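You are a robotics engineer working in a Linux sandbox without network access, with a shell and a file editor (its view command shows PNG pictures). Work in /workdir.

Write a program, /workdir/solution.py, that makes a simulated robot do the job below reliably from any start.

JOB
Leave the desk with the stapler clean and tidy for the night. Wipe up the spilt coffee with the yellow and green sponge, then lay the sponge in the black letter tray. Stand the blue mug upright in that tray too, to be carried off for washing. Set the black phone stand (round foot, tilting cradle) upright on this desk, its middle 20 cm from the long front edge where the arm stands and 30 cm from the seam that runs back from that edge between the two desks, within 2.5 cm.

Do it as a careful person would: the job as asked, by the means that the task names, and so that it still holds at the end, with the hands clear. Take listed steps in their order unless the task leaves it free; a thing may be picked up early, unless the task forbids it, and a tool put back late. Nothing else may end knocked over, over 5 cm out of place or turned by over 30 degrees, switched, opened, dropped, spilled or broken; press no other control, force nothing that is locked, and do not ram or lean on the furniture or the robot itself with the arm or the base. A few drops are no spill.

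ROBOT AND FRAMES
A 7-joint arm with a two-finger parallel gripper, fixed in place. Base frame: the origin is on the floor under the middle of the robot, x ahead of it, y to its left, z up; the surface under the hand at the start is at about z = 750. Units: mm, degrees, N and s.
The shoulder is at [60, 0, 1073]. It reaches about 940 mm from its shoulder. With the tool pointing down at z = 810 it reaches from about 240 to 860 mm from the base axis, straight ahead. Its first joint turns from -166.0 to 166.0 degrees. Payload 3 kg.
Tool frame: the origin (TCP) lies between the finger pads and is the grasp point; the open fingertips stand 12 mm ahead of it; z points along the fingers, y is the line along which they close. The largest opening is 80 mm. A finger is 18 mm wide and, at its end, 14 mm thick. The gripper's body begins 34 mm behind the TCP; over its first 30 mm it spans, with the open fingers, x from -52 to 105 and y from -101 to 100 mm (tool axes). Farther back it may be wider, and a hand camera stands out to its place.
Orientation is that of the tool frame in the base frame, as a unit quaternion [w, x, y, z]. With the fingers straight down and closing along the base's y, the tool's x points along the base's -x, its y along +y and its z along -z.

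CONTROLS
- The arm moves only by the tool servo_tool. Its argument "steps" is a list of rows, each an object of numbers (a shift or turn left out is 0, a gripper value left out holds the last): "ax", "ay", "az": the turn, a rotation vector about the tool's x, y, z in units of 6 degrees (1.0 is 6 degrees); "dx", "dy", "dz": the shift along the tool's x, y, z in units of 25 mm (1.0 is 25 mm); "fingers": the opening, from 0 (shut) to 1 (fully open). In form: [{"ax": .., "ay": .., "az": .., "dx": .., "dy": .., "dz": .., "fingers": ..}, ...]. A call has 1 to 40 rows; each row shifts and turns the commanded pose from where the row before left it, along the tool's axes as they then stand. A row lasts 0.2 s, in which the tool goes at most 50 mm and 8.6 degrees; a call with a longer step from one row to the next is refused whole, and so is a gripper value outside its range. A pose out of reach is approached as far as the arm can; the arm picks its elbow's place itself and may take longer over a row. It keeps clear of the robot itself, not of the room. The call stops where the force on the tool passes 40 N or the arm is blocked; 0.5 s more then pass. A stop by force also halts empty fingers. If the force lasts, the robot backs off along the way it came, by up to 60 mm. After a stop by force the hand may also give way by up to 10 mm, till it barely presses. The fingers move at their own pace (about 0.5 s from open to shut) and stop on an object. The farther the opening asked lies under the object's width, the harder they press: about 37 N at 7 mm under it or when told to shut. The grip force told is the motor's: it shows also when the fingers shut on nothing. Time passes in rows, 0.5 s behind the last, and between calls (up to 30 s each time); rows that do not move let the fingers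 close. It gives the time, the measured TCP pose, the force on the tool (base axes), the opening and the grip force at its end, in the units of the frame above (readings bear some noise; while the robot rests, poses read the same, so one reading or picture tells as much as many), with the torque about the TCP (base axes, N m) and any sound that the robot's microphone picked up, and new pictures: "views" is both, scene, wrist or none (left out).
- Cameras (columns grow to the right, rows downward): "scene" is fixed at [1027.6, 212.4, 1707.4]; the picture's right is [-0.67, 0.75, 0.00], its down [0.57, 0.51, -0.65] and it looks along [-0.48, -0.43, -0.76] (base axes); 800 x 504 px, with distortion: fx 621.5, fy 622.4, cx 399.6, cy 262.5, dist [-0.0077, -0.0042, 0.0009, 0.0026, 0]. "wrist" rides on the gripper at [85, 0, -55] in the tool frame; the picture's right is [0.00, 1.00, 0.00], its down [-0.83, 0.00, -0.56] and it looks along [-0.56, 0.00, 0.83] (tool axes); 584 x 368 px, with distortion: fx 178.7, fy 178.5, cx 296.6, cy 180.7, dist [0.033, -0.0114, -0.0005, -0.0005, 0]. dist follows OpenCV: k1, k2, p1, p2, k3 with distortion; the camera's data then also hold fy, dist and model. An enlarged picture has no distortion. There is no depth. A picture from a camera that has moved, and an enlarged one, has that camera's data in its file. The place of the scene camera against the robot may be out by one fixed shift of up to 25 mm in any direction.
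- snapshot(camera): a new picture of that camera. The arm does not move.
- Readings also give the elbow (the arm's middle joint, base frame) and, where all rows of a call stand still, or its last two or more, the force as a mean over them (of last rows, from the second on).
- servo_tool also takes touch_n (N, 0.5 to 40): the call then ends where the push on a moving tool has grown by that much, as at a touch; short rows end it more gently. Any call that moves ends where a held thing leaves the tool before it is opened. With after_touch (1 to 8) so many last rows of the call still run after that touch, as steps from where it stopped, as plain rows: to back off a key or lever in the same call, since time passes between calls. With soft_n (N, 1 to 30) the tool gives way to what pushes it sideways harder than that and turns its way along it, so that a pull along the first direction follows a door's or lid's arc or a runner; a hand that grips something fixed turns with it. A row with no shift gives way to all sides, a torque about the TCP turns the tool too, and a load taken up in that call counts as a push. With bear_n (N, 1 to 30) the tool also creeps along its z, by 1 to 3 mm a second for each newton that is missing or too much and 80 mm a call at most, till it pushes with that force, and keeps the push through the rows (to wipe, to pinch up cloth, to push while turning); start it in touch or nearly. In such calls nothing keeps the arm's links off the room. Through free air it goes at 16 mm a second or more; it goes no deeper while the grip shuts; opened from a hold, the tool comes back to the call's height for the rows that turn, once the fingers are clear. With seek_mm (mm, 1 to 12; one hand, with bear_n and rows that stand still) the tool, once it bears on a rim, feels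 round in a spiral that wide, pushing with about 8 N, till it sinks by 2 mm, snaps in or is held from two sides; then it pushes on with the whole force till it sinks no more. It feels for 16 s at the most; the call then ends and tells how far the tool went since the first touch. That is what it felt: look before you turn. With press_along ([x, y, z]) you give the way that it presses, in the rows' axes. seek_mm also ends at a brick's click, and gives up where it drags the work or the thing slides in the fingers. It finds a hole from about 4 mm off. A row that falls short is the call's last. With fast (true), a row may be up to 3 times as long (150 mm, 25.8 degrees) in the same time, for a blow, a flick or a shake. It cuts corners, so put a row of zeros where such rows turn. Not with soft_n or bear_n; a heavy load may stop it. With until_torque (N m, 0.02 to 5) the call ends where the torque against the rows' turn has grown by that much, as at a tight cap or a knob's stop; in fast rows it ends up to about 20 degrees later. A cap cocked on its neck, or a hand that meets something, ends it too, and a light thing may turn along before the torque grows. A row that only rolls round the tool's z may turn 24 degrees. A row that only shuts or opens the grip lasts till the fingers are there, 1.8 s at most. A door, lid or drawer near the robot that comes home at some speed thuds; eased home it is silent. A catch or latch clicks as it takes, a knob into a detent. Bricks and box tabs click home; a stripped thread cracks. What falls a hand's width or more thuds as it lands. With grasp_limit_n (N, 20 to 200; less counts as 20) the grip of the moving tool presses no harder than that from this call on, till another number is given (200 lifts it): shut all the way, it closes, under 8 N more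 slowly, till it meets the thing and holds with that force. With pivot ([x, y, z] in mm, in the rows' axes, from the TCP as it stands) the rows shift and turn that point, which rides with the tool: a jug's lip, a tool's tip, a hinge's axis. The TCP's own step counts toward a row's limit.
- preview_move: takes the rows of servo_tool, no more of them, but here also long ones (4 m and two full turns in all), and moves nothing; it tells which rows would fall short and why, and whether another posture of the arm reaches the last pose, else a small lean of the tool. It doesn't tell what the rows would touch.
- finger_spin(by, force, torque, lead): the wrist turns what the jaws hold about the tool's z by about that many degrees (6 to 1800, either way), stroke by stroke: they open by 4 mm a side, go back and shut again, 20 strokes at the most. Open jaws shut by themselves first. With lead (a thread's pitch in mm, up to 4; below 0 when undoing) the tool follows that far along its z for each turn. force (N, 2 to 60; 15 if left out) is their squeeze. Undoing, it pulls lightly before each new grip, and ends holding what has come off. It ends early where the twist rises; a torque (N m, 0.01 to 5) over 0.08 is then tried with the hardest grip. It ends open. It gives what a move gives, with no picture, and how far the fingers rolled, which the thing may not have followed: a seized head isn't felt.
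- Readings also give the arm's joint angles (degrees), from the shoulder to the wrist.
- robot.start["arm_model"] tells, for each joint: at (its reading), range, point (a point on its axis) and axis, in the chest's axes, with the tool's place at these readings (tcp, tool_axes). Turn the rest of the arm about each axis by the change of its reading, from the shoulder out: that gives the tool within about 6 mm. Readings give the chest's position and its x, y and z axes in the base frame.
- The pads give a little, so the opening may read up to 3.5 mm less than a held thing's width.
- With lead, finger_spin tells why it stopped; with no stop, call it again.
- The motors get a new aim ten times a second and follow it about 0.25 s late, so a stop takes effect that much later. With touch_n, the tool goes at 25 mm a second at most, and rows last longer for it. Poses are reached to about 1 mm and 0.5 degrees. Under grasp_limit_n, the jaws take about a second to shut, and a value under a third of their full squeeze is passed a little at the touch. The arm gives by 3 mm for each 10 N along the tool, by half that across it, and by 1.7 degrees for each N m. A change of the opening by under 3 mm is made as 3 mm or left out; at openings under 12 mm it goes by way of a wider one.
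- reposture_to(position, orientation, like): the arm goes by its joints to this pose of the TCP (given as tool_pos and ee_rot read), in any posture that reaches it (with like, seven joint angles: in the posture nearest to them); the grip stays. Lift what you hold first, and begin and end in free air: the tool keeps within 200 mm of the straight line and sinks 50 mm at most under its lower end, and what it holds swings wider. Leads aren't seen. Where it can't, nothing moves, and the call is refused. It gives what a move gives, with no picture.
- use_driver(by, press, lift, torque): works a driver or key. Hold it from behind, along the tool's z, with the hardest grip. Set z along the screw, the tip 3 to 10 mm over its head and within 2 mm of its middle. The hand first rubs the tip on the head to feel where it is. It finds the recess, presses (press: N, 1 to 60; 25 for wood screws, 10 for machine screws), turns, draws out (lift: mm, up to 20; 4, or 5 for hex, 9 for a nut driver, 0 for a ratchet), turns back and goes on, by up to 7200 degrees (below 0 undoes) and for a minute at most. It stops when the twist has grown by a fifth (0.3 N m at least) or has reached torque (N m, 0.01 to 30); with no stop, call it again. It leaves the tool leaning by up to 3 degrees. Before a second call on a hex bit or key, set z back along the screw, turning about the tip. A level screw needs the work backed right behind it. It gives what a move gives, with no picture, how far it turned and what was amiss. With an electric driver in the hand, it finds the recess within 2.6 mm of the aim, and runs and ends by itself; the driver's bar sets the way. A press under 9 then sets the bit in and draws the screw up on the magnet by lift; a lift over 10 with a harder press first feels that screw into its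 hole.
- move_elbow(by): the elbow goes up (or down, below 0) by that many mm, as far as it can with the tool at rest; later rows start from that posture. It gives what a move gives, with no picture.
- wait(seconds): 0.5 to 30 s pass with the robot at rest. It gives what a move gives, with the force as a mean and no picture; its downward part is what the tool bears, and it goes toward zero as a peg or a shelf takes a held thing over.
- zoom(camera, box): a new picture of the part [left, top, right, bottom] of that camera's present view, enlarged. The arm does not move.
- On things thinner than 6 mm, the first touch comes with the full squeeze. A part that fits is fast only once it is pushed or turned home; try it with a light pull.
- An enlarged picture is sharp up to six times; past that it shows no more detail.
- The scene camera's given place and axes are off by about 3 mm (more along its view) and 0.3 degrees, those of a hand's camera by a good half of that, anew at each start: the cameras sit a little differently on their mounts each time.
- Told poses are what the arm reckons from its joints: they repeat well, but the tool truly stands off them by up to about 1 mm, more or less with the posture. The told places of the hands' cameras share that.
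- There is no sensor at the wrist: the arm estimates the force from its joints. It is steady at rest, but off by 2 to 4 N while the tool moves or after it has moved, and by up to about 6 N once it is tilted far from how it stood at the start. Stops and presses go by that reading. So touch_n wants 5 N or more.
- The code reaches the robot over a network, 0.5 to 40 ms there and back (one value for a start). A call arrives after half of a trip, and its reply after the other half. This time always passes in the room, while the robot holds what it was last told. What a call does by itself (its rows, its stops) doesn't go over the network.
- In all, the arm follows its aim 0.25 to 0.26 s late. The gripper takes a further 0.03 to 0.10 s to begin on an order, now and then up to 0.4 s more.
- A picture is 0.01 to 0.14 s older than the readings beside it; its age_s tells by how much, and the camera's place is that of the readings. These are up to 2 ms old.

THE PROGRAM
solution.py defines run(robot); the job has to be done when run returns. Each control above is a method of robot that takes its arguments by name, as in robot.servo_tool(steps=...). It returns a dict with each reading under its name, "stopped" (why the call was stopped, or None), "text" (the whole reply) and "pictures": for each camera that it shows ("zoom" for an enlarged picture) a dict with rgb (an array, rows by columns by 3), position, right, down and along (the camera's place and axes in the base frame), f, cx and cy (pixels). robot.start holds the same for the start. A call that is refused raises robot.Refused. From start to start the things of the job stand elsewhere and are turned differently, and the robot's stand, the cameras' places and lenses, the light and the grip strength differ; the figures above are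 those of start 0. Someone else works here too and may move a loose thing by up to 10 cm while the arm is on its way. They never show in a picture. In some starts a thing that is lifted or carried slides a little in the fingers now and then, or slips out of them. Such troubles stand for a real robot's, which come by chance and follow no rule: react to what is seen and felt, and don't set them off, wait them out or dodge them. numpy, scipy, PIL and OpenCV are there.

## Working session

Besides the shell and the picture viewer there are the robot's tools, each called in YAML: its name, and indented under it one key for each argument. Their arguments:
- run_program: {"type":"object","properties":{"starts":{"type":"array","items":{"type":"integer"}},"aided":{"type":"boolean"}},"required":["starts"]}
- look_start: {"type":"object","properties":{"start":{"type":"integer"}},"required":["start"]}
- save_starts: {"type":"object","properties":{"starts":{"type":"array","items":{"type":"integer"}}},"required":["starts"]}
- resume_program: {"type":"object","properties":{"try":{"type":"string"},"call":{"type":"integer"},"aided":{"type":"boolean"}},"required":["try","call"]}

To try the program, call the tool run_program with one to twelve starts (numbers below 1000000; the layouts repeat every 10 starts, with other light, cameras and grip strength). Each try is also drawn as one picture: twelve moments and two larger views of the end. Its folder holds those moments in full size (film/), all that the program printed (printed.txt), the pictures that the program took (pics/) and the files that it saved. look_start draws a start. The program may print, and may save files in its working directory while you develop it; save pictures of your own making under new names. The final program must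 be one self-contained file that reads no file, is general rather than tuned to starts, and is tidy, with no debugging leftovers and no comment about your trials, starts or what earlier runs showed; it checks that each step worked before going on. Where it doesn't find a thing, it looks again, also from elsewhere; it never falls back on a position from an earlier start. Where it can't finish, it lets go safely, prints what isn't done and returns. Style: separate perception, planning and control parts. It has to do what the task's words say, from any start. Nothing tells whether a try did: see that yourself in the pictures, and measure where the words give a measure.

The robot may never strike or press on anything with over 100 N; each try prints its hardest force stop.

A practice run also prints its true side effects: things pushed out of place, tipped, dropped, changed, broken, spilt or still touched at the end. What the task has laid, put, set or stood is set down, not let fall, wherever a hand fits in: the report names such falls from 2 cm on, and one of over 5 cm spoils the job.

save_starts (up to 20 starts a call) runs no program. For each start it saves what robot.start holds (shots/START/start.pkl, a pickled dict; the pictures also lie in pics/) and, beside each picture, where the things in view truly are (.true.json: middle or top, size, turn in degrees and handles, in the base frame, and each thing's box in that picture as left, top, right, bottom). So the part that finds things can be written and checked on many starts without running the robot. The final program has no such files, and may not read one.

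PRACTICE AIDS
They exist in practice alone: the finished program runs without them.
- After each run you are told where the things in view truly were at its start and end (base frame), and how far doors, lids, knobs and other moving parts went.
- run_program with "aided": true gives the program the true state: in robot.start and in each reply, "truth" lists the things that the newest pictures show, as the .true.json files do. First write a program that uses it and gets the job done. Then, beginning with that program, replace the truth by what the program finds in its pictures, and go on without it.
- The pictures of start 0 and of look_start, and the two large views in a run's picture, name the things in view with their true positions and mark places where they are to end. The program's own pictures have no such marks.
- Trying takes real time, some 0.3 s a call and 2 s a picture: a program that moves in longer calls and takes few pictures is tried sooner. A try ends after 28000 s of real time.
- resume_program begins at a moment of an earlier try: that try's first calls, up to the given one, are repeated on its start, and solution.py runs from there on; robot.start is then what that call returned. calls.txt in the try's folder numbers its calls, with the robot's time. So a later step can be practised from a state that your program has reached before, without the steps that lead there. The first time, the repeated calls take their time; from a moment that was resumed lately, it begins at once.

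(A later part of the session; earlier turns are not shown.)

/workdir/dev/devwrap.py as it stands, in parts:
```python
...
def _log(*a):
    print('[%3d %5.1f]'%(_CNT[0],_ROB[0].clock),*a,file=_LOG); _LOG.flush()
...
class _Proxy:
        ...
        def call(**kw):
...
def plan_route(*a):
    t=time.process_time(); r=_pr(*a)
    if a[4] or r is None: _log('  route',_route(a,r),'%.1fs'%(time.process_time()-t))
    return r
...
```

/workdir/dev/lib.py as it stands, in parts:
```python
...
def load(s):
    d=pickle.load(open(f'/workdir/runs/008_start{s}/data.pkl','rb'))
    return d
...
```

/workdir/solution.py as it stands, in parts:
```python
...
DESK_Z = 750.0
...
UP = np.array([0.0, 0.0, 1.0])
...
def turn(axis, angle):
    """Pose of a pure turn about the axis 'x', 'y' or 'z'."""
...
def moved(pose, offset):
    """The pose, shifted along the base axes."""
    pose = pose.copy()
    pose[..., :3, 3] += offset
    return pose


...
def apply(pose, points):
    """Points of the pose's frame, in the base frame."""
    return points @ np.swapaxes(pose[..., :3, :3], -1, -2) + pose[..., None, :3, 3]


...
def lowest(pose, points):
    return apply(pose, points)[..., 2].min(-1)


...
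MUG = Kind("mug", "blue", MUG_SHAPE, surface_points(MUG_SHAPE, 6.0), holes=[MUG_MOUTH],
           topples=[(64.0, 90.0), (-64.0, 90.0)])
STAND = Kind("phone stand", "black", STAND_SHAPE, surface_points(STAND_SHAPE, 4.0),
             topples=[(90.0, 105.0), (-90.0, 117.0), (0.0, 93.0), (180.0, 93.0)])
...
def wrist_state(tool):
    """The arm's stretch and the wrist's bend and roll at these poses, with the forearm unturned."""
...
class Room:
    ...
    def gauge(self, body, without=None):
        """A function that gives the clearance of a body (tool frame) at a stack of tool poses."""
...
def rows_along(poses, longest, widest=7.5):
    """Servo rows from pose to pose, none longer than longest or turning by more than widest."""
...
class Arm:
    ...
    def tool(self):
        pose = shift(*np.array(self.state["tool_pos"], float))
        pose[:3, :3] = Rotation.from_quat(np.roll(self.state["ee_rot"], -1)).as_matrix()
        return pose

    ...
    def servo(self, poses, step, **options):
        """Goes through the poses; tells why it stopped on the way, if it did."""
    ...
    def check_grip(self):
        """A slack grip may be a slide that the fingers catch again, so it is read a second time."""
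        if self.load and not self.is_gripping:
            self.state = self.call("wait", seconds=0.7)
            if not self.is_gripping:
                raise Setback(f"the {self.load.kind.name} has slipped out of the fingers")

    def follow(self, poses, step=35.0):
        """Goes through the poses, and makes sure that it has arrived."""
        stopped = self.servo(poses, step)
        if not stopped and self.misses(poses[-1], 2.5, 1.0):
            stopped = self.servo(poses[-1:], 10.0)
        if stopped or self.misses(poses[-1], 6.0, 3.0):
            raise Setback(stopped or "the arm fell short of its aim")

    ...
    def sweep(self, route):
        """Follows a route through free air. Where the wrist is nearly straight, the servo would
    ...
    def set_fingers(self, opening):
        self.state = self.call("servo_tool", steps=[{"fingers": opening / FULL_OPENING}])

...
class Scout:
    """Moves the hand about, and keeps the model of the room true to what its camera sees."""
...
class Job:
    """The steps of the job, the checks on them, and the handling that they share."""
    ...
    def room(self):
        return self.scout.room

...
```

```bash
cd /workdir/runs; for r in 020_*; do echo == $r; grep -E "SETBACK|SLID|route|plan_transfer|plan_lift|fit_held|END|REPOST" $r/log.txt | cut -c1-190 | sed 's/  */ /g'; done | head -120
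```

```text
== 020_start111
[ 33 46.0] plan_transfer sponge op80 width28 (306.3 376.4 773.6 tw83 t16) clear 40 desk 28 reach 37 final True 5.5s
[ 41 64.6] plan_lift [0. 0. 2.] 0.0s
[ 43 66.0] route n17 len171 low [25, 25, 25, 25, 25, 25] 0.4s
[ 44 68.2] REPOSTURE [61, 18, -4, 143, 47, 23, -126] [64, 18, -6, 143, 49, 24, -127] 
[ 45 69.6] REPOSTURE [45, 18, 11, 144, 39, 20, -121] [43, 18, 13, 144, 38, 20, -120] 
[ 46 70.7] REPOSTURE [30, 19, 24, 145, 28, 18, -113] [28, 20, 26, 146, 27, 17, -112] 
[ 47 71.8] REPOSTURE [17, 22, 35, 146, 15, 16, -103] [16, 22, 36, 146, 13, 16, -102] 
[ 67 138.8] route n15 len160 low [10, 10, 10, 26, 86] 0.2s
[ 71 142.9] route n33 len412 low [86, 86, 86, 86, 86, 86, 86, 86, 86, 86, 86] 0.2s
[ 86 170.6] plan_transfer mug op36 width6 (503.5 739.3 831.0 tw9 t32) clear 40 desk 71 reach 26 final True 3.4s
[ 93 183.9] plan_lift [0. 0. 2.] 0.0s
[ 95 185.3] fit_held mug (472.1 755.8 775.8 y-82 l2) m0.92 s0.89 g0.04 dx-0.3 dz0.7 rot-1.9 0.0s
[ 95 185.3] route n31 len483 low [26, 26, 26, 26, 26, 26, 26, 86, 86, 86, 86] 0.8s
[101 194.8] fit_held mug (668.7 457.9 832.0 y-75 l2) m0.91 s0.91 g0.03 dx1.0 dz4.0 rot-1.9 0.0s
[119 218.1] plan_transfer phone stand op48 width9 (251.6 852.8 811.0 tw12 t35) clear 21 desk 46 reach 15 final True 1.7s
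[126 231.5] plan_lift [-9. 0. 2.] 0.1s
[128 233.1] fit_held phone stand (251.3 860.9 773.8 y89 l0) m0.90 s0.81 g0.01 dx0.0 dz1.3 rot0.0 0.0s
[128 233.1] route n31 len459 low [25, 45, 35, 25, 25, 25, 25, 25, 25, 25, 25] 2.9s
[134 244.1] fit_held phone stand (147.3 500.3 772.1 y140 l1) m0.86 s0.92 g0.03 dx-0.1 dz4.1 rot-1.7 0.0s
[167 289.8] END real 803 s
== 020_start114
[ 34 48.0] plan_transfer sponge op80 width28 (352.0 -288.3 774.4 tw47 t24) clear 40 desk 29 reach 12 final True 1.9s
[ 41 60.6] plan_lift [0. 0. 2.] 0.1s
[ 43 62.0] route n31 len198 low [24, 24, 24, 24, 24, 24, 24, 24, 24, 24, 25] 1.0s
[ 44 66.5] REPOSTURE [-96, 24, 54, 150, 82, -2, -132] [-95, 24, 53, 149, 83, -1, -133] 
[ 45 67.7] REPOSTURE [-104, 29, 61, 152, 67, -7, -120] [-104, 29, 61, 153, 62, -7, -116] 
[ 46 68.8] REPOSTURE [-107, 29, 61, 156, 49, -8, -105] [-107, 29, 60, 157, 44, -8, -100] 
[ 47 69.9] REPOSTURE [-108, 29, 59, 158, 31, -9, -89] [-108, 28, 58, 159, 26, -8, -85] 
[ 48 71.1] REPOSTURE [-108, 28, 55, 160, 13, -9, -74] [-108, 28, 57, 159, 26, -8, -85] 
[ 51 75.6] REPOSTURE [-74, 29, 36, 147, 44, -21, -51] [-73, 29, 35, 147, 42, -21, -50] 
[ 52 76.6] REPOSTURE [-67, 27, 27, 149, 29, -19, -36] [-68, 27, 28, 149, 31, -20, -38] 
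[ 53 77.6] REPOSTURE [-61, 25, 17, 150, 14, -19, -22] [-63, 26, 20, 150, 19, -19, -26] 
[ 55 80.4] REPOSTURE [-25, 29, -12, 140, 31, -11, -2] [-26, 30, -8, 137, 48, -11, -18] 
[ 56 82.0] REPOSTURE [-23, 29, -17, 142, 14, -11, 13] [-24, 29, -15, 141, 20, -11, 7] 
[ 75 142.4] route n22 len118 low [10, 10, 10, 10, 10, 10, 61, 81] 1.5s
[ 80 149.5] route n26 len390 low [81, 81, 81, 81, 81, 91, 91, 91, 86] 0.3s
[ 95 175.4] plan_transfer mug op36 width6 (509.4 -554.0 823.0 tw-3 t0) clear 40 desk 107 reach 72 final True 0.4s
[ 98 179.5] !! SETBACK the mug may have been moved
[109 191.1] plan_transfer mug op36 width6 (581.5 -583.7 825.5 tw-7 t10) clear 40 desk 106 reach 51 final True 1.2s
[115 202.0] plan_lift [0. 0. 2.] 0.0s
[117 203.3] fit_held mug (611.0 -563.3 775.5 y34 l0) m0.94 s0.88 g0.00 dx0.2 dz0.0 rot0.0 0.0s
[117 203.3] route n26 len392 low [25, 25, 25, 25, 25, 65, 95, 95, 86] 0.8s
[119 209.5] fit_held mug (416.3 -726.2 836.5 y-50 l0) m0.94 s0.88 g0.02 dx1.4 dz-0.0 rot-0.0 0.0s
[121 216.8] SLID [ 3.6 50.7 31.3] 0
[136 238.6] plan_transfer phone stand op36 width9 (762.0 -221.5 803.0 tw31 t35) clear 19 desk 38 reach 29 final True 3.0s
[143 254.4] plan_lift [-8.5 -3.1 2. ] 0.2s
[145 256.1] fit_held phone stand (757.7 -215.8 774.9 y-166 l2) m0.80 s0.81 g0.06 dx-2.9 dz0.1 rot2.2 0.0s
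[145 256.1] route n30 len506 low [23, 73, 23, 23, 23, 23, 23, 23, 23, 25] 2.0s
[147 261.1] REPOSTURE [-54, 44, 31, 108, 32, 11, -82] [-54, 44, 31, 108, 32, 11, -82] 
[148 262.3] REPOSTURE [-61, 47, 37, 109, 15, 9, -70] [-61, 47, 37, 109, 14, 9, -69] 
[153 268.5] fit_held phone stand (401.5 -147.0 775.3 y-130 l1) m0.83 s0.83 g0.04 dx-2.4 dz2.0 rot-0.7 0.0s
[187 316.1] END real 872 s
== 020_start115
[ 50 69.3] plan_transfer sponge op80 width28 (478.3 296.5 774.4 tw131 t-24) clear 40 desk 29 reach 23 final True 1.7s
[ 54 78.5] REPOSTURE [21, 17, 18, 131, -45, 40, -57] [21, 17, 18, 131, -46, 40, -57] 
[ 55 79.8] REPOSTURE [37, 16, 2, 132, -39, 37, -61] [38, 16, 1, 132, -39, 37, -61] 
[ 56 80.9] REPOSTURE [53, 17, -14, 132, -33, 35, -65] [51, 16, -12, 132, -34, 35, -64] 
[ 57 82.1] REPOSTURE [69, 18, -30, 133, -25, 33, -70] [68, 18, -28, 133, -26, 33, -69] 
[ 58 83.2] REPOSTURE [84, 22, -43, 134, -15, 31, -77] [79, 20, -39, 134, -19, 31, -74] 
[ 63 90.9] plan_lift [0. 0. 2.] 0.1s
[ 65 92.3] route n22 len243 low [24, 24, 24, 24, 24, 24, 24, 25] 0.8s
[ 86 159.4] route n32 len127 low [10, 10, 10, 10, 10, 10, 10, 10, 10, 46, 86] 0.6s
[ 88 166.2] route n44 len389 low [86, 86, 86, 86, 86, 96, 96, 86, 86, 86, 86, 86, 86, 86, 86] 0.3s
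[104 204.3] plan_transfer mug op36 width6 (437.0 745.4 831.0 tw18 t32) clear 40 desk 71 reach 43 final True 3.1s
[108 212.1] !! SETBACK the mug may have been moved
[122 230.6] plan_transfer mug op36 width6 (445.3 702.0 827.5 tw-27 t18) clear 40 desk 94 reach 50 final True 2.6s
[128 242.7] plan_lift [0. 0. 2.] 0.0s
[130 244.1] fit_held mug (465.3 672.3 775.2 y-55 l0) m0.94 s0.88 g0.01 dx-0.8 dz-0.1 rot0.0 0.0s
[130 244.1] route n29 len487 low [24, 24, 24, 24, 24, 24, 84, 94, 94, 86] 0.8s
[131 246.7] SLID [ 8.3 -53.3 33.7] 5
[136 253.9] fit_held mug (747.1 480.7 833.5 y5 l5) m0.94 s0.90 g0.12 dx1.7 dz2.1 rot-4.3 0.0s
[136 253.9] route n7 len5 low [81, 81, 86] 0.0s
[138 255.3] fit_held mug (748.6 472.6 836.0 y5 l0) m0.94 s0.90 g0.00 dx0.2 dz0.3 rot-0.0 0.0s
[155 281.1] plan_transfer phone stand op74 width51 (323.6 810.9 811.0 tw27 t35) clear 18 desk 46 reach 29 final True 2.4s
[162 297.0] plan_lift [ 4.5 -7.8 2. ] 0.1s
[164 298.8] fit_held phone stand (326.4 821.9 775.5 y-177 l0) m0.95 s0.85 g0.03 dx-2.0 dz0.4 rot-0.0 0.0s
[164 298.8] route n33 len540 low [25, 75, 35, 25, 25, 25, 25, 25, 25, 25, 25] 3.1s
[170 311.1] fit_held phone stand (248.5 447.9 775.8 y-140 l0) m0.91 s0.97 g0.03 dx-1.6 dz0.1 rot-0.1 0.0s
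[204 360.1] END real 861 s
== 020_start116
[ 41 55.7] plan_transfer sponge op80 width28 (202.9 611.4 773.6 tw-24 t16) clear 40 desk 28 reach 34 final True 5.6s
[ 48 71.0] plan_lift [0. 0. 2.] 0.2s
[ 50 72.5] route n20 len221 low [26, 25, 25, 25, 25, 25, 25] 0.7s
[ 72 149.6] route n17 len152 low [13, 13, 13, 13, 46, 86] 0.6s
[ 76 154.6] route n29 len378 low [85, 85, 85, 85, 85, 95, 85, 85, 85, 86] 0.2s
[ 91 182.3] plan_transfer mug op36 width6 (396.9 738.6 827.5 tw-40 t18) clear 40 desk 94 reach 32 final True 2.4s
[ 97 194.8] plan_lift [0. 0. 2.] 0.0s
[ 99 196.3] fit_held mug (384.0 770.9 766.2 y70 l3) m0.94 s0.92 g0.23 dx5.9 dz7.5 rot-3.0 0.0s
[ 99 196.3] route n29 len441 low [14, 14, 14, 14, 14, 24, 84, 94, 94, 86] 1.1s
[100 203.0] SLID [ 0.9 47. 52.1] 3
[101 203.0] fit_held mug (627.6 514.5 828.7 y43 l0) m0.94 s0.95 g0.12 dx-0.5 dz7.0 rot0.0 0.0s
[101 203.0] route n6 len8 low [79, 86] 0.0s
[103 204.1] fit_held mug (624.1 513.7 835.9 y43 l0) m0.94 s0.95 g0.00 dx-0.2 dz0.3 rot0.2 0.0s
[107 213.7] SLID [-2.9 44.3 55.6] 0
[122 229.0] plan_transfer phone stand op74 width51 (207.8 870.0 803.0 tw27 t40) clear 7 desk 28 reach 4 final True 1.5s
[129 245.2] plan_lift [ 4.5 -7.8 2. ] 0.3s
[131 246.9] fit_held phone stand (214.7 853.4 777.2 y15 l5) m0.80 s0.91 g0.06 dx-2.0 dz-1.7 rot5.2 0.0s
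[131 246.9] route n32 len480 low [25, 45, 25, 25, 25, 25, 25, 25, 25, 25, 25] 3.1s
[137 258.6] fit_held phone stand (140.8 495.0 773.6 y120 l10) m0.90 s0.94 g0.03 dx0.9 dz1.1 rot-9.7 0.0s
[169 309.4] END real 850 s
== 020_start117
[ 35 49.1] plan_transfer sponge op80 width28 (276.9 519.8 773.6 tw152 t-16) clear 40 desk 28 reach 28 final True 1.8s
[ 40 60.4] REPOSTURE [63, 22, 4, 128, -38, 23, -98] [61, 22, 6, 128, -38, 24, -97] 
[ 41 61.6] REPOSTURE [77, 22, -9, 129, -27, 20, -105] [79, 22, -11, 130, -26, 20, -106] 
[ 42 62.7] REPOSTURE [90, 23, -22, 130, -14, 19, -114] [91, 23, -22, 130, -14, 19, -114] 
[ 47 69.8] plan_lift [0. 0. 2.] 0.1s
[ 49 71.3] route n14 len133 low [23, 23, 23, 23, 25] 0.4s
[ 65 115.9] route n45 len196 low [8, 8, 8, 8, 8, 8, 8, 8, 8, 8, 8, 8, 8, 38, 92] 2.9s
[ 73 130.7] route n44 len221 low [91, 86, 86, 86, 86, 86, 86, 86, 86, 86, 86, 86, 86, 86, 86] 0.3s
[ 89 168.2] plan_transfer mug op36 width6 (378.4 672.3 823.0 tw50 t0) clear 40 desk 107 reach 57 final True 2.7s
[ 95 181.8] plan_lift [0. 0. 2.] 0.1s
[ 97 183.1] fit_held mug (410.5 689.8 774.9 y25 l1) m0.90 s0.87 g0.03 dx0.2 dz0.0 rot-1.6 0.0s
[ 97 183.1] route n30 len405 low [25, 25, 25, 25, 25, 65, 65, 65, 65, 86] 0.9s
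[ 99 190.2] fit_held mug (723.1 479.8 836.5 y-7 l0) m0.90 s0.87 g0.02 dx1.6 dz0.2 rot0.0 0.0s
[116 215.3] plan_transfer phone stand op74 width51 (287.6 814.0 803.0 tw25 t35) clear 18 desk 38 reach 36 final True 2.4s
[123 231.1] plan_lift [0. 0. 2.] 0.1s
[125 232.5] fit_held phone stand (289.4 806.5 775.4 y11 l4) m0.92 s0.93 g0.02 dx-0.5 dz0.0 rot-3.7 0.0s
[125 232.5] route n32 len483 low [25, 45, 25, 25, 25, 25, 25, 25, 25, 25, 25] 2.6s
[131 243.9] fit_held phone stand (197.2 453.4 775.1 y50 l4) m0.91 s0.93 g0.02 dx-1.0 dz-0.0 rot-4.7 0.0s
```

```bash
cd /workdir/dev; cat > inject.py <<'EOF'

# ---- development only: drop the load on purpose, to practise the recovery ----
_TARGET={'stand':STAND,'mug':MUG}['@KIND@']; _FORCE=@FORCE@; _armed=[True]
_steps=Job.steps
def _some(self):
    s=_steps(self); return [s[3]] if _TARGET is STAND else s[1:3]
Job.steps=_some
_travel=Scout.travel
def _dropping(self,end):
    arm=self.arm
    if not(_armed[0] and arm.load and arm.load.kind is _TARGET): return _travel(self,end)
    _armed[0]=False
    rng=np.random.default_rng(int(np.asarray(arm.robot.start['pictures']['scene']['rgb'],np.int64).sum()))
    route=plan_route(self.room,arm.tool,end,arm.opening,arm.load)
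    low=lowest(route,arm.body)-DESK_Z
    if rng.random()<_FORCE:
        n=int(len(route)*(rng.uniform(0.4,0.9) if _TARGET is STAND else rng.choice([0.2,0.3,1.0])))-1
        arm.sweep(route[1:n+1]); how='tip'
        for _ in range(30):
            ax=rng.choice(['x','y']); ang=rng.choice([-1,1])*(55 if _TARGET is STAND else 50)
            T=arm.tool@turn(ax,ang); T=moved(T,(DESK_Z+(15 if low[n]<50 else 75)-lowest(T,arm.body))*UP)
            if wrist_state(T)[0]<700 and wrist_state(T)[1]>-15 and self.room.gauge(arm.body)(T)>15 and lowest(T,apply(arm.load.hold,_TARGET.corners))<DESK_Z+(40 if low[n]<50 else 90): break
        else: T=arm.tool
        back=arm.tool
        with contextlib.suppress(Setback): arm.follow([moved(back,30*UP),moved(T,30*UP),T])
        ld=arm.load; arm.load=None; arm.set_fingers(min(arm.opening+25,80)); arm.servo([moved(arm.tool,70*UP),moved(back,50*UP)],30.); arm.load=ld
        _log('INJECT tip',ax,ang,n,len(route))
    else:
        w=np.where(low>35,3.,0.5); w[:2]=0; n=rng.choice(len(route),p=w/w.sum())
        arm.sweep(route[1:max(n-2,2)])
        rows=rows_along([arm.tool,*route[max(n-2,2):n+3]],35.) or [{}]
        for r in rows[len(rows)//2-(len(rows)>2):]: r['fingers']=min(arm.opening+8,80)/80
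        arm.state=arm.call('servo_tool',steps=rows); arm.set_fingers(0.0)
        _log('INJECT slip',n,len(route),'low',int(low[n]))
    arm.check_grip(); return _travel(self,end)
Scout.travel=_dropping
EOF
cat > inj.sh <<'EOF'
#!/bin/bash
cd /workdir/dev; (cat src/*.py devwrap.py; sed "s/@KIND@/$1/; s/@FORCE@/$2/" inject.py) > ../solution.py; python -m pyflakes ../solution.py 2>/dev/null | head -5
EOF
chmod +x inj.sh; ./inj.sh stand 0.7; tail -3 ../solution.py
```

```text
        _log('INJECT slip',n,len(route),'low',int(low[n]))
    arm.check_grip(); return _travel(self,end)
Scout.travel=_dropping
```

run_program:
  starts: [120,121,122,123,124,125,126,127]
  aided: true

```text
start 120: the program ran to its end; ended at 177 s after 116 calls; force stops 0; side effects: sponge was laid on the spill, not wiped over it; picture: runs/021_start120/film.png
truly, at the start (base frame, mm): sponge middle [383.0, -403.0, 766.0]; letter tray top [501.0, -749.0, 754.0], turned 90.0 degrees; mug middle [758.0, -439.0, 797.0], turned -64.0 degrees; phone stand middle [861.0, -157.0, 760.0], turned -178.0 degrees; front right desk top [590.0, -400.0, 750.0], turned -90.0 degrees; stapler arm middle [786.0, -126.0, 792.0], turned to 0.0 degrees (shut 0.0, open 7.0); staple magazine middle [786.0, -123.0, 771.0], turned to -0.0 degrees (shut 0.0, open 6.0); stapler middle [786.0, -124.0, 763.0], turned -81.0 degrees; camera ball head middle [843.0, -89.0, 767.0], turned -90.0 degrees
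truly, at the end (base frame, mm): sponge middle [383.0, -403.0, 766.0]; letter tray top [501.0, -749.0, 754.0], turned 90.0 degrees; mug middle [758.0, -439.0, 797.0], turned -64.0 degrees; phone stand middle [497.0, -101.0, 760.0], turned 160.0 degrees; front right desk top [590.0, -400.0, 750.0], turned -90.0 degrees; phone stand cradle middle [498.0, -106.0, 787.0], turned to 0.0 degrees (shut 0.0, open 50.0)
truly, parts that move: stapler arm turns from 0 (shut) to 7 (open) degrees: 0 at the start, 0 to 0 on the way, 0 at the end; staple magazine turns from 0 (shut) to 6 (open) degrees: -0 at the start, -0 to -0 on the way, -0 at the end; front right office chair backrest turns from 0 (shut) to 2 (open) degrees: -0 at the start, -0 to -0 on the way, -0 at the end; clamp jaw slides from 0 (shut) to 32 (open) mm: -0 at the start, -0 to -0 on the way, -0 at the end; phone stand cradle turns from 0 (shut) to 50 (open) degrees: 0 at the start, 0 to 0.2 on the way, 0 at the end; ball head camera plate turns from 0 (shut) to 120 (open) degrees: -0 at the start, -0 to -0 on the way, 0 at the end; ball head thumb screw turns from 0 (shut) to 180 (open) degrees: 0 at the start, 0 to 0 on the way, 0 at the end
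Setback in trying to set the phone stand at its place: the phone stand has slipped out of the fingers.
The desk is clean and tidy.

start 121: the program ran to its end; ended at 150 s after 101 calls; force stops 0; side effects: sponge was laid on the spill, not wiped over it; picture: runs/021_start121/film.png
truly, at the start (base frame, mm): sponge middle [307.0, 377.0, 766.0]; letter tray top [782.0, 436.0, 754.0], turned 105.0 degrees; mug middle [473.0, 735.0, 797.0], turned -83.0 degrees; phone stand middle [259.0, 863.0, 760.0], turned 117.0 degrees; front right desk top [450.0, 590.0, 750.0], turned 0.0 degrees; front right office chair backrest middle [453.0, 125.0, 623.0], turned to -0.0 degrees (shut 0.0, open 2.0)
truly, at the end (base frame, mm): sponge middle [307.0, 377.0, 766.0]; letter tray top [782.0, 436.0, 754.0], turned 105.0 degrees; mug middle [473.0, 735.0, 797.0], turned -83.0 degrees; phone stand middle [148.0, 498.0, 760.0], turned 99.0 degrees; front right desk top [450.0, 590.0, 750.0], turned 0.0 degrees; phone stand cradle middle [143.0, 495.0, 787.0], turned to 0.2 degrees (shut 0.0, open 50.0)
truly, parts that move: front right office chair backrest turns from 0 (shut) to 2 (open) degrees: -0 at the start, -0 to -0 on the way, -0 at the end; stapler arm turns from 0 (shut) to 7 (open) degrees: 0 at the start, 0 to 0 on the way, 0 at the end; clamp jaw slides from 0 (shut) to 32 (open) mm: -0 at the start, -0 to -0 on the way, -0 at the end; phone stand cradle turns from 0 (shut) to 50 (open) degrees: 0 at the start, 0 to 0.2 on the way, 0.2 at the end; staple magazine turns from 0 (shut) to 6 (open) degrees: -0 at the start, -0 to -0 on the way, -0 at the end; ball head camera plate turns from 0 (shut) to 120 (open) degrees: -0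 at the start, -0 to -0 on the way, -0 at the end; ball head thumb screw turns from 0 (shut) to 180 (open) degrees: 0 at the start, 0 to 0 on the way, 0 at the end
Setback in trying to set the phone stand at its place: the phone stand has slipped out of the fingers.
The desk is clean and tidy.

start 122: the program ran to its end; ended at 190 s after 117 calls; force stops 0; side effects: sponge was laid on the spill, not wiped over it; picture: runs/021_start122/film.png
truly, at the start (base frame, mm): sponge middle [363.0, -295.0, 766.0]; letter tray top [368.0, -584.0, 754.0], turned 172.0 degrees; mug middle [716.0, -421.0, 797.0], turned 165.0 degrees; phone stand middle [809.0, -201.0, 760.0], turned -14.0 degrees; front right desk top [540.0, -400.0, 750.0], turned -90.0 degrees; letter tray middle [368.0, -584.0, 782.0], turned 172.0 degrees; front right office chair backrest middle [75.0, -403.0, 623.0], turned to -0.0 degrees (shut 0.0, open 2.0)
truly, at the end (base frame, mm): sponge middle [363.0, -295.0, 766.0]; letter tray top [368.0, -584.0, 754.0], turned 172.0 degrees; mug middle [716.0, -421.0, 797.0], turned 165.0 degrees; phone stand middle [447.0, -108.0, 760.0], turned 89.0 degrees; front right desk top [540.0, -400.0, 750.0], turned -90.0 degrees; phone stand cradle middle [442.0, -110.0, 787.0], turned to 0.1 degrees (shut 0.0, open 50.0)
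truly, parts that move: front right office chair backrest turns from 0 (shut) to 2 (open) degrees: -0 at the start, -0 to -0 on the way, -0 at the end; stapler arm turns from 0 (shut) to 7 (open) degrees: 0 at the start, 0 to 0 on the way, 0 at the end; staple magazine turns from 0 (shut) to 6 (open) degrees: -0 at the start, -0 to -0 on the way, -0 at the end; clamp jaw slides from 0 (shut) to 32 (open) mm: -0 at the start, -0 to -0 on the way, -0 at the end; phone stand cradle turns from 0 (shut) to 50 (open) degrees: 0 at the start, 0 to 0.2 on the way, 0.1 at the end; ball head camera plate turns from 0 (shut) to 120 (open) degrees: -0 at the start, -0 to -0 on the way, -0 at the end; ball head thumb screw turns from 0 (shut) to 180 (open) degrees: 0 at the start, 0 to 0 on the way, 0 at the end
Setback in trying to set the phone stand at its place: the phone stand has slipped out of the fingers.
The desk is clean and tidy.

start 123: the program ran to its end; ended at 109 s after 79 calls; force stops 0; side effects: sponge was laid on the spill, not wiped over it; picture: runs/021_start123/film.png
truly, at the start (base frame, mm): sponge middle [452.0, 367.0, 766.0]; letter tray top [713.0, 505.0, 754.0], turned -162.0 degrees; mug middle [402.0, 788.0, 797.0], turned -145.0 degrees; phone stand middle [250.0, 818.0, 760.0], turned -57.0 degrees; front right desk top [450.0, 540.0, 750.0], turned 0.0 degrees
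truly, at the end (base frame, mm): sponge middle [452.0, 367.0, 766.0]; letter tray top [713.0, 505.0, 754.0], turned -162.0 degrees; mug middle [402.0, 788.0, 797.0], turned -145.0 degrees; phone stand middle [155.0, 444.0, 760.0], turned -32.0 degrees; front right desk top [450.0, 540.0, 750.0], turned 0.0 degrees; phone stand cradle middle [156.0, 449.0, 787.0], turned to 0.2 degrees (shut 0.0, open 50.0)
truly, parts that move: clamp jaw slides from 0 (shut) to 32 (open) mm: -0 at the start, -0 to -0 on the way, -0 at the end; phone stand cradle turns from 0 (shut) to 50 (open) degrees: 0 at the start, 0 to 0.2 on the way, 0.2 at the end; stapler arm turns from 0 (shut) to 7 (open) degrees: 0 at the start, 0 to 0 on the way, 0 at the end; staple magazine turns from 0 (shut) to 6 (open) degrees: -0 at the start, -0 to -0 on the way, -0 at the end; ball head camera plate turns from 0 (shut) to 120 (open) degrees: -0 at the start, -0 to -0 on the way, -0 at the end; ball head thumb screw turns from 0 (shut) to 180 (open) degrees: 0 at the start, 0 to 0 on the way, 0 at the end
The desk is clean and tidy.

start 124: the program ran to its end; ended at 166 s after 109 calls; force stops 0; side effects: sponge was laid on the spill, not wiped over it; picture: runs/021_start124/film.png
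truly, at the start (base frame, mm): sponge middle [353.0, -289.0, 766.0]; letter tray top [504.0, -770.0, 754.0], turned 85.0 degrees; mug middle [553.0, -523.0, 797.0], turned 36.0 degrees; phone stand middle [764.0, -214.0, 760.0], turned -155.0 degrees; front right desk top [490.0, -450.0, 750.0], turned -90.0 degrees; stapler arm middle [686.0, -176.0, 792.0], turned to 0.0 degrees (shut 0.0, open 7.0); ball head thumb screw middle [746.0, -111.0, 768.0], turned to 0.0 degrees (shut 0.0, open 180.0); staple magazine middle [686.0, -173.0, 771.0], turned to -0.0 degrees (shut 0.0, open 6.0); camera ball head middle [743.0, -139.0, 767.0], turned -90.0 degrees; stapler middle [686.0, -174.0, 763.0], turned -81.0 degrees; ball head camera plate middle [767.0, -158.0, 767.0], turned to -0.0 degrees (shut 0.0, open 120.0); phone stand cradle middle [768.0, -217.0, 787.0], turned to 0.0 degrees (shut 0.0, open 50.0)
truly, at the end (base frame, mm): sponge middle [353.0, -289.0, 766.0]; letter tray top [504.0, -770.0, 754.0], turned 85.0 degrees; mug middle [553.0, -523.0, 797.0], turned 36.0 degrees; phone stand middle [398.0, -150.0, 760.0], turned -130.0 degrees; front right desk top [490.0, -450.0, 750.0], turned -90.0 degrees; phone stand cradle middle [403.0, -152.0, 787.0], turned to 0.4 degrees (shut 0.0, open 50.0)
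truly, parts that move: stapler arm turns from 0 (shut) to 7 (open) degrees: 0 at the start, 0 to 0 on the way, 0 at the end; ball head thumb screw turns from 0 (shut) to 180 (open) degrees: 0 at the start, 0 to 0 on the way, 0 at the end; staple magazine turns from 0 (shut) to 6 (open) degrees: -0 at the start, -0 to -0 on the way, -0 at the end; ball head camera plate turns from 0 (shut) to 120 (open) degrees: -0 at the start, -0 to -0 on the way, -0 at the end; phone stand cradle turns from 0 (shut) to 50 (open) degrees: 0 at the start, 0 to 0.7 on the way, 0.4 at the end; clamp jaw slides from 0 (shut) to 32 (open) mm: -0 at the start, -0 to -0 on the way, -0 at the end
Setback in trying to set the phone stand at its place: the phone stand has slipped out of the fingers.
The desk is clean and tidy.

start 125: the program ran to its end; ended at 275 s after 165 calls; force stops 0; side effects: sponge was laid on the spill, not wiped over it; picture: runs/021_start125/film.png
truly, at the start (base frame, mm): sponge middle [479.0, 297.0, 766.0]; letter tray top [827.0, 420.0, 754.0], turned 35.0 degrees; mug middle [483.0, 725.0, 797.0], turned -54.0 degrees; phone stand middle [321.0, 828.0, 760.0], turned 180.0 degrees; front right desk top [550.0, 540.0, 750.0], turned 0.0 degrees; stapler arm middle [276.0, 736.0, 792.0], turned to 0.0 degrees (shut 0.0, open 7.0); staple magazine middle [273.0, 736.0, 771.0], turned to -0.0 degrees (shut 0.0, open 6.0)
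truly, at the end (base frame, mm): sponge middle [479.0, 297.0, 766.0]; letter tray top [827.0, 420.0, 754.0], turned 35.0 degrees; mug middle [483.0, 725.0, 797.0], turned -54.0 degrees; phone stand middle [251.0, 447.0, 760.0], turned -150.0 degrees; front right desk top [550.0, 540.0, 750.0], turned 0.0 degrees; phone stand cradle middle [255.0, 444.0, 787.0], turned to 0.2 degrees (shut 0.0, open 50.0)
truly, parts that move: stapler arm turns from 0 (shut) to 7 (open) degrees: 0 at the start, 0 to 0 on the way, 0 at the end; staple magazine turns from 0 (shut) to 6 (open) degrees: -0 at the start, -0 to -0 on the way, -0 at the end; front right office chair backrest turns from 0 (shut) to 2 (open) degrees: -0 at the start, -0 to -0 on the way, -0 at the end; phone stand cradle turns from 0 (shut) to 50 (open) degrees: 0 at the start, 0 to 0.3 on the way, 0.2 at the end; clamp jaw slides from 0 (shut) to 32 (open) mm: -0 at the start, -0 to -0 on the way, -0 at the end; ball head camera plate turns from 0 (shut) to 120 (open) degrees: -0 at the start, -0 to -0 on the way, -0 at the end; ball head thumb screw turns from 0 (shut) to 180 (open) degrees: 0 at the start, 0 to 0 on the way, 0 at the end
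Setback in trying to set the phone stand at its place: the phone stand has slipped out of the fingers.
Setback in trying to set the phone stand at its place: the phone stand has slipped out of the fingers.
Setback in trying to set the phone stand at its place: the phone stand has slipped out of the fingers.
The desk is clean and tidy.

start 126: the program ran to its end; ended at 199 s after 117 calls; force stops 0; side effects: sponge was laid on the spill, not wiped over it; picture: runs/021_start126/film.png
truly, at the start (base frame, mm): sponge middle [202.0, 611.0, 766.0]; letter tray top [737.0, 490.0, 754.0], turned 103.0 degrees; mug middle [388.0, 786.0, 797.0], turned 70.0 degrees; phone stand middle [210.0, 865.0, 761.0], turned 15.0 degrees; front right desk top [450.0, 590.0, 750.0], turned 0.0 degrees; stapler arm middle [176.0, 786.0, 792.0], turned to 0.0 degrees (shut 0.0, open 7.0); staple magazine middle [173.0, 786.0, 771.0], turned to -0.0 degrees (shut 0.0, open 6.0); stapler middle [174.0, 786.0, 763.0], turned 10.0 degrees; camera ball head middle [138.0, 843.0, 767.0], turned 0.0 degrees; ball head thumb screw middle [110.0, 846.0, 768.0], turned to 0.0 degrees (shut 0.0, open 180.0); ball head camera plate middle [158.0, 867.0, 767.0], turned to 0.0 degrees (shut 0.0, open 120.0); phone stand cradle middle [208.0, 869.0, 787.0], turned to -0.0 degrees (shut 0.0, open 50.0)
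truly, at the end (base frame, mm): sponge middle [202.0, 611.0, 766.0]; letter tray top [737.0, 490.0, 754.0], turned 103.0 degrees; mug middle [388.0, 786.0, 797.0], turned 70.0 degrees; phone stand middle [147.0, 499.0, 760.0], turned -160.0 degrees; front right desk top [450.0, 590.0, 750.0], turned 0.0 degrees; phone stand cradle middle [151.0, 495.0, 787.0], turned to 1.8 degrees (shut 0.0, open 50.0)
truly, parts that move: stapler arm turns from 0 (shut) to 7 (open) degrees: 0 at the start, 0 to 0 on the way, 0 at the end; staple magazine turns from 0 (shut) to 6 (open) degrees: -0 at the start, -0 to -0 on the way, -0 at the end; ball head thumb screw turns from 0 (shut) to 180 (open) degrees: 0 at the start, 0 to 0 on the way, 0 at the end; ball head camera plate turns from 0 (shut) to 120 (open) degrees: 0 at the start, 0 to 0 on the way, 0 at the end; phone stand cradle turns from 0 (shut) to 50 (open) degrees: -0 at the start, -0 to 1.8 on the way, 1.8 at the end; clamp jaw slides from 0 (shut) to 32 (open) mm: -0 at the start, -0 to -0 on the way, -0 at the end
Setback in trying to set the phone stand at its place: the phone stand has slipped out of the fingers.
The desk is clean and tidy.

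start 127: the program ran to its end; ended at 172 s after 109 calls; force stops 0; side effects: sponge was laid on the spill, not wiped over it; picture: runs/021_start127/film.png
truly, at the start (base frame, mm): sponge middle [277.0, 520.0, 766.0]; letter tray top [764.0, 513.0, 754.0], turned -127.0 degrees; mug middle [427.0, 695.0, 797.0], turned 26.0 degrees; phone stand middle [291.0, 804.0, 760.0], turned 9.0 degrees; front right desk top [500.0, 540.0, 750.0], turned 0.0 degrees; stapler arm middle [226.0, 736.0, 792.0], turned to 0.0 degrees (shut 0.0, open 7.0); staple magazine middle [223.0, 736.0, 771.0], turned to -0.0 degrees (shut 0.0, open 6.0); stapler middle [224.0, 736.0, 763.0], turned 10.0 degrees; camera ball head middle [189.0, 793.0, 767.0], turned 0.0 degrees; ball head thumb screw middle [160.0, 796.0, 768.0], turned to 0.0 degrees (shut 0.0, open 180.0)
truly, at the end (base frame, mm): sponge middle [277.0, 520.0, 766.0]; letter tray top [764.0, 513.0, 754.0], turned -127.0 degrees; mug middle [427.0, 695.0, 797.0], turned 26.0 degrees; phone stand middle [200.0, 452.0, 760.0], turned 78.0 degrees; front right desk top [500.0, 540.0, 750.0], turned 0.0 degrees; phone stand cradle middle [195.0, 451.0, 787.0], turned to 0.1 degrees (shut 0.0, open 50.0)
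truly, parts that move: stapler arm turns from 0 (shut) to 7 (open) degrees: 0 at the start, 0 to 0 on the way, 0 at the end; staple magazine turns from 0 (shut) to 6 (open) degrees: -0 at the start, -0 to -0 on the way, -0 at the end; ball head thumb screw turns from 0 (shut) to 180 (open) degrees: 0 at the start, 0 to 0 on the way, 0 at the end; phone stand cradle turns from 0 (shut) to 50 (open) degrees: 0 at the start, 0 to 0.1 on the way, 0.1 at the end; ball head camera plate turns from 0 (shut) to 120 (open) degrees: -0 at the start, -0 to -0 on the way, -0 at the end; clamp jaw slides from 0 (shut) to 32 (open) mm: -0 at the start, -0 to -0 on the way, -0 at the end
Setback in trying to set the phone stand at its place: the phone stand has slipped out of the fingers.
The desk is clean and tidy.
```

```bash
cd /workdir/runs; for r in 021_*; do echo == $r; awk '/INJECT/{f=1} f' $r/log.txt | grep -E "INJECT|SETBACK|SLID|plan_transfer|fit_fallen|END|LET_GO" | cut -c1-150 | sed 's/  */ /g';  grep -B6 -A0 "INJECT" $r/log.txt | grep TRUTH | tail -1; awk '/INJECT/{f=1} f' $r/log.txt | grep TRUTH | cut -c1-80 | sed 's/  */ /g' | head -6; done
```

```text
== 021_start120
[ 61 85.3] INJECT tip y 55 22 32
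[ 62 86.6] !! SETBACK the phone stand has slipped out of the fingers
[ 62 86.6] LET_GO
[ 75 100.1] fit_fallen phone stand (534.9 -182.6 750.0 y154 l0) m0.86 s1.00 g0.00 13.6s
[ 83 120.5] fit_fallen phone stand (535.0 -182.0 750.0 y153 l0) m0.86 s1.00 g0.00 12.3s
[ 83 120.5] plan_transfer phone stand op36 width9 (531.4 -189.2 803.0 tw-5 t0) clear 40 desk 87 reach 47 final True 1.7s
[ 96 151.9] LET_GO
[116 176.9] END real 331 s
[ 61  85.3]       TRUTH phone stand [533, -181, 760, 153, 0]
[ 98 154.4] TRUTH phone stand [497, -101, 760, 160, 0]
== 021_start121
[ 53 75.2] INJECT tip x 55 13 31
[ 54 76.4] !! SETBACK the phone stand has slipped out of the fingers
[ 54 76.4] LET_GO
[ 68 90.3] fit_fallen phone stand (268.7 712.1 750.0 y93 l0) m0.83 s1.00 g0.00 12.5s
[ 68 90.3] plan_transfer phone stand op36 width9 (260.7 711.6 803.0 tw19 t0) clear 40 desk 87 reach 60 final True 2.8s
[ 82 126.8] LET_GO
[101 150.4] END real 275 s
[ 52  72.5]       TRUTH phone stand [269, 714, 760, 92, 0]
[ 84 129.2] TRUTH phone stand [148, 498, 760, 99, 0]
== 021_start122
[ 62 93.1] INJECT tip y 55 20 30
[ 63 94.3] !! SETBACK the phone stand has slipped out of the fingers
[ 63 94.3] LET_GO
[ 74 106.8] fit_fallen phone stand (485.8 -191.5 750.0 y84 l0) m0.89 s1.00 g0.00 13.1s
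[ 82 126.5] fit_fallen phone stand (485.6 -191.4 750.0 y86 l0) m0.88 s1.00 g0.00 12.1s
[ 82 126.5] plan_transfer phone stand op36 width9 (477.6 -190.8 803.0 tw110 t0) clear 40 desk 87 reach 43 final True 1.4s
[ 96 162.2] LET_GO
[117 190.4] END real 353 s
[ 61  90.2]       TRUTH phone stand [485, -189, 760, 83, 0]
[ 90 154.6] TRUTH phone stand [485, -189, 761, 86, 0]
[ 98 164.6] TRUTH phone stand [447, -108, 760, 89, 0]
== 021_start123
[ 52 73.2] INJECT slip 29 31 low 25
[ 56 76.7] SLID [22.9 7. 64.6] 3
[ 58 79.8] LET_GO
[ 59 80.8] SLID [24.6 10.3 64.1] 0
[ 79 108.8] END real 209 s
[ 60 81.9] TRUTH phone stand [155, 444, 760, -32, 0]
== 021_start124
[ 56 79.3] INJECT slip 2 30 low 24
[ 57 80.6] !! SETBACK the phone stand has slipped out of the fingers
[ 57 80.6] LET_GO
[ 72 97.5] fit_fallen phone stand (754.6 -214.5 750.0 y-157 l0) m0.84 s0.93 g0.00 12.2s
[ 72 97.5] plan_transfer phone stand op36 width9 (751.9 -223.4 803.0 tw33 t26) clear 21 desk 54 reach 39 final True 2.6s
[ 88 137.9] LET_GO
[109 166.2] END real 304 s
[ 59 82.7] TRUTH phone stand [754, -216, 760, -158, 0]
[ 79 123.2] TRUTH phone stand [754, -214, 761, -165, 0]
[ 90 140.3] TRUTH phone stand [398, -150, 760, -130, 0]
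== 021_start125
[ 70 104.9] INJECT tip x -55 25 32
[ 71 106.1] !! SETBACK the phone stand has slipped out of the fingers
[ 71 106.1] LET_GO
[ 82 117.5] fit_fallen phone stand (211.9 458.9 750.0 y-144 l0) m0.86 s1.00 g0.00 13.4s
[ 90 137.8] fit_fallen phone stand (211.9 458.4 750.0 y-144 l0) m0.88 s1.00 g0.00 13.1s
[ 90 137.8] plan_transfer phone stand op36 width9 (216.6 451.9 803.0 tw-35 t0) clear 40 desk 87 reach 45 final True 2.6s
[101 168.2] SLID [ 8.4 8.4 65.6] 1
[102 169.4] !! SETBACK the phone stand has slipped out of the fingers
[102 169.4] LET_GO
[113 180.4] fit_fallen phone stand (245.2 445.4 750.0 y-151 l0) m0.88 s1.00 g0.00 12.0s
[113 180.4] plan_transfer phone stand op36 width9 (249.1 438.4 803.0 tw-37 t0) clear 40 desk 87 reach 45 final True 3.1s
[122 208.6] !! SETBACK the phone stand has slipped out of the fingers
[122 208.6] LET_GO
[133 218.9] fit_fallen phone stand (249.6 443.6 750.0 y-148 l0) m0.88 s1.00 g0.00 12.0s
[133 218.9] plan_transfer phone stand op36 width9 (253.8 436.8 803.0 tw-35 t0) clear 40 desk 87 reach 45 final True 3.5s
[145 250.5] LET_GO
[165 275.2] END real 467 s
[ 69 102.2]       TRUTH phone stand [210, 458, 760, -145, 0]
[ 97 164.4] TRUTH phone stand [211, 456, 761, -144, 0]
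[104 171.5] TRUTH phone stand [243, 445, 760, -151, 0]
[124 210.6] TRUTH phone stand [247, 443, 760, -149, 0]
[147 252.9] TRUTH phone stand [251, 447, 760, -150, 0]
== 021_start126
[ 61 90.5] INJECT tip y -55 17 30
[ 62 91.7] !! SETBACK the phone stand has slipped out of the fingers
[ 62 91.7] LET_GO
[ 75 105.9] fit_fallen phone stand (82.1 684.0 779.1 y93 l105) m0.88 s1.00 g0.00 13.4s
[ 83 126.7] fit_fallen phone stand (82.2 685.0 779.1 y94 l105) m0.88 s1.00 g0.00 13.0s
[ 83 126.7] plan_transfer phone stand op74 width50 (37.6 682.0 768.2 tw-88 t31) clear 40 desk 9 reach 7 final True 0.3s
[ 98 172.9] LET_GO
[117 199.3] END real 361 s
[ 61  90.5]       TRUTH phone stand [72, 686, 776, 94, 103]
[100 175.6] TRUTH phone stand [147, 499, 760, -160, 0]
== 021_start127
[ 59 86.2] INJECT slip 2 32 low 45
[ 60 87.5] !! SETBACK the phone stand has slipped out of the fingers
[ 60 87.5] LET_GO
[ 72 98.2] fit_fallen phone stand (294.8 800.2 750.0 y10 l0) m0.87 s1.00 g0.00 14.0s
[ 72 98.2] plan_transfer phone stand op74 width51 (292.8 811.1 803.0 tw24 t30) clear 19 desk 47 reach 30 final True 1.8s
[ 88 140.6] LET_GO
[109 172.1] END real 315 s
[ 62 89.1] TRUTH phone stand [296, 800, 760, 8, 0]
[ 90 143.1] TRUTH phone stand [200, 452, 760, 78, 0]
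```

```bash
cd /workdir/dev; ./inj.sh mug 0.4
```

```text
(no output)
```

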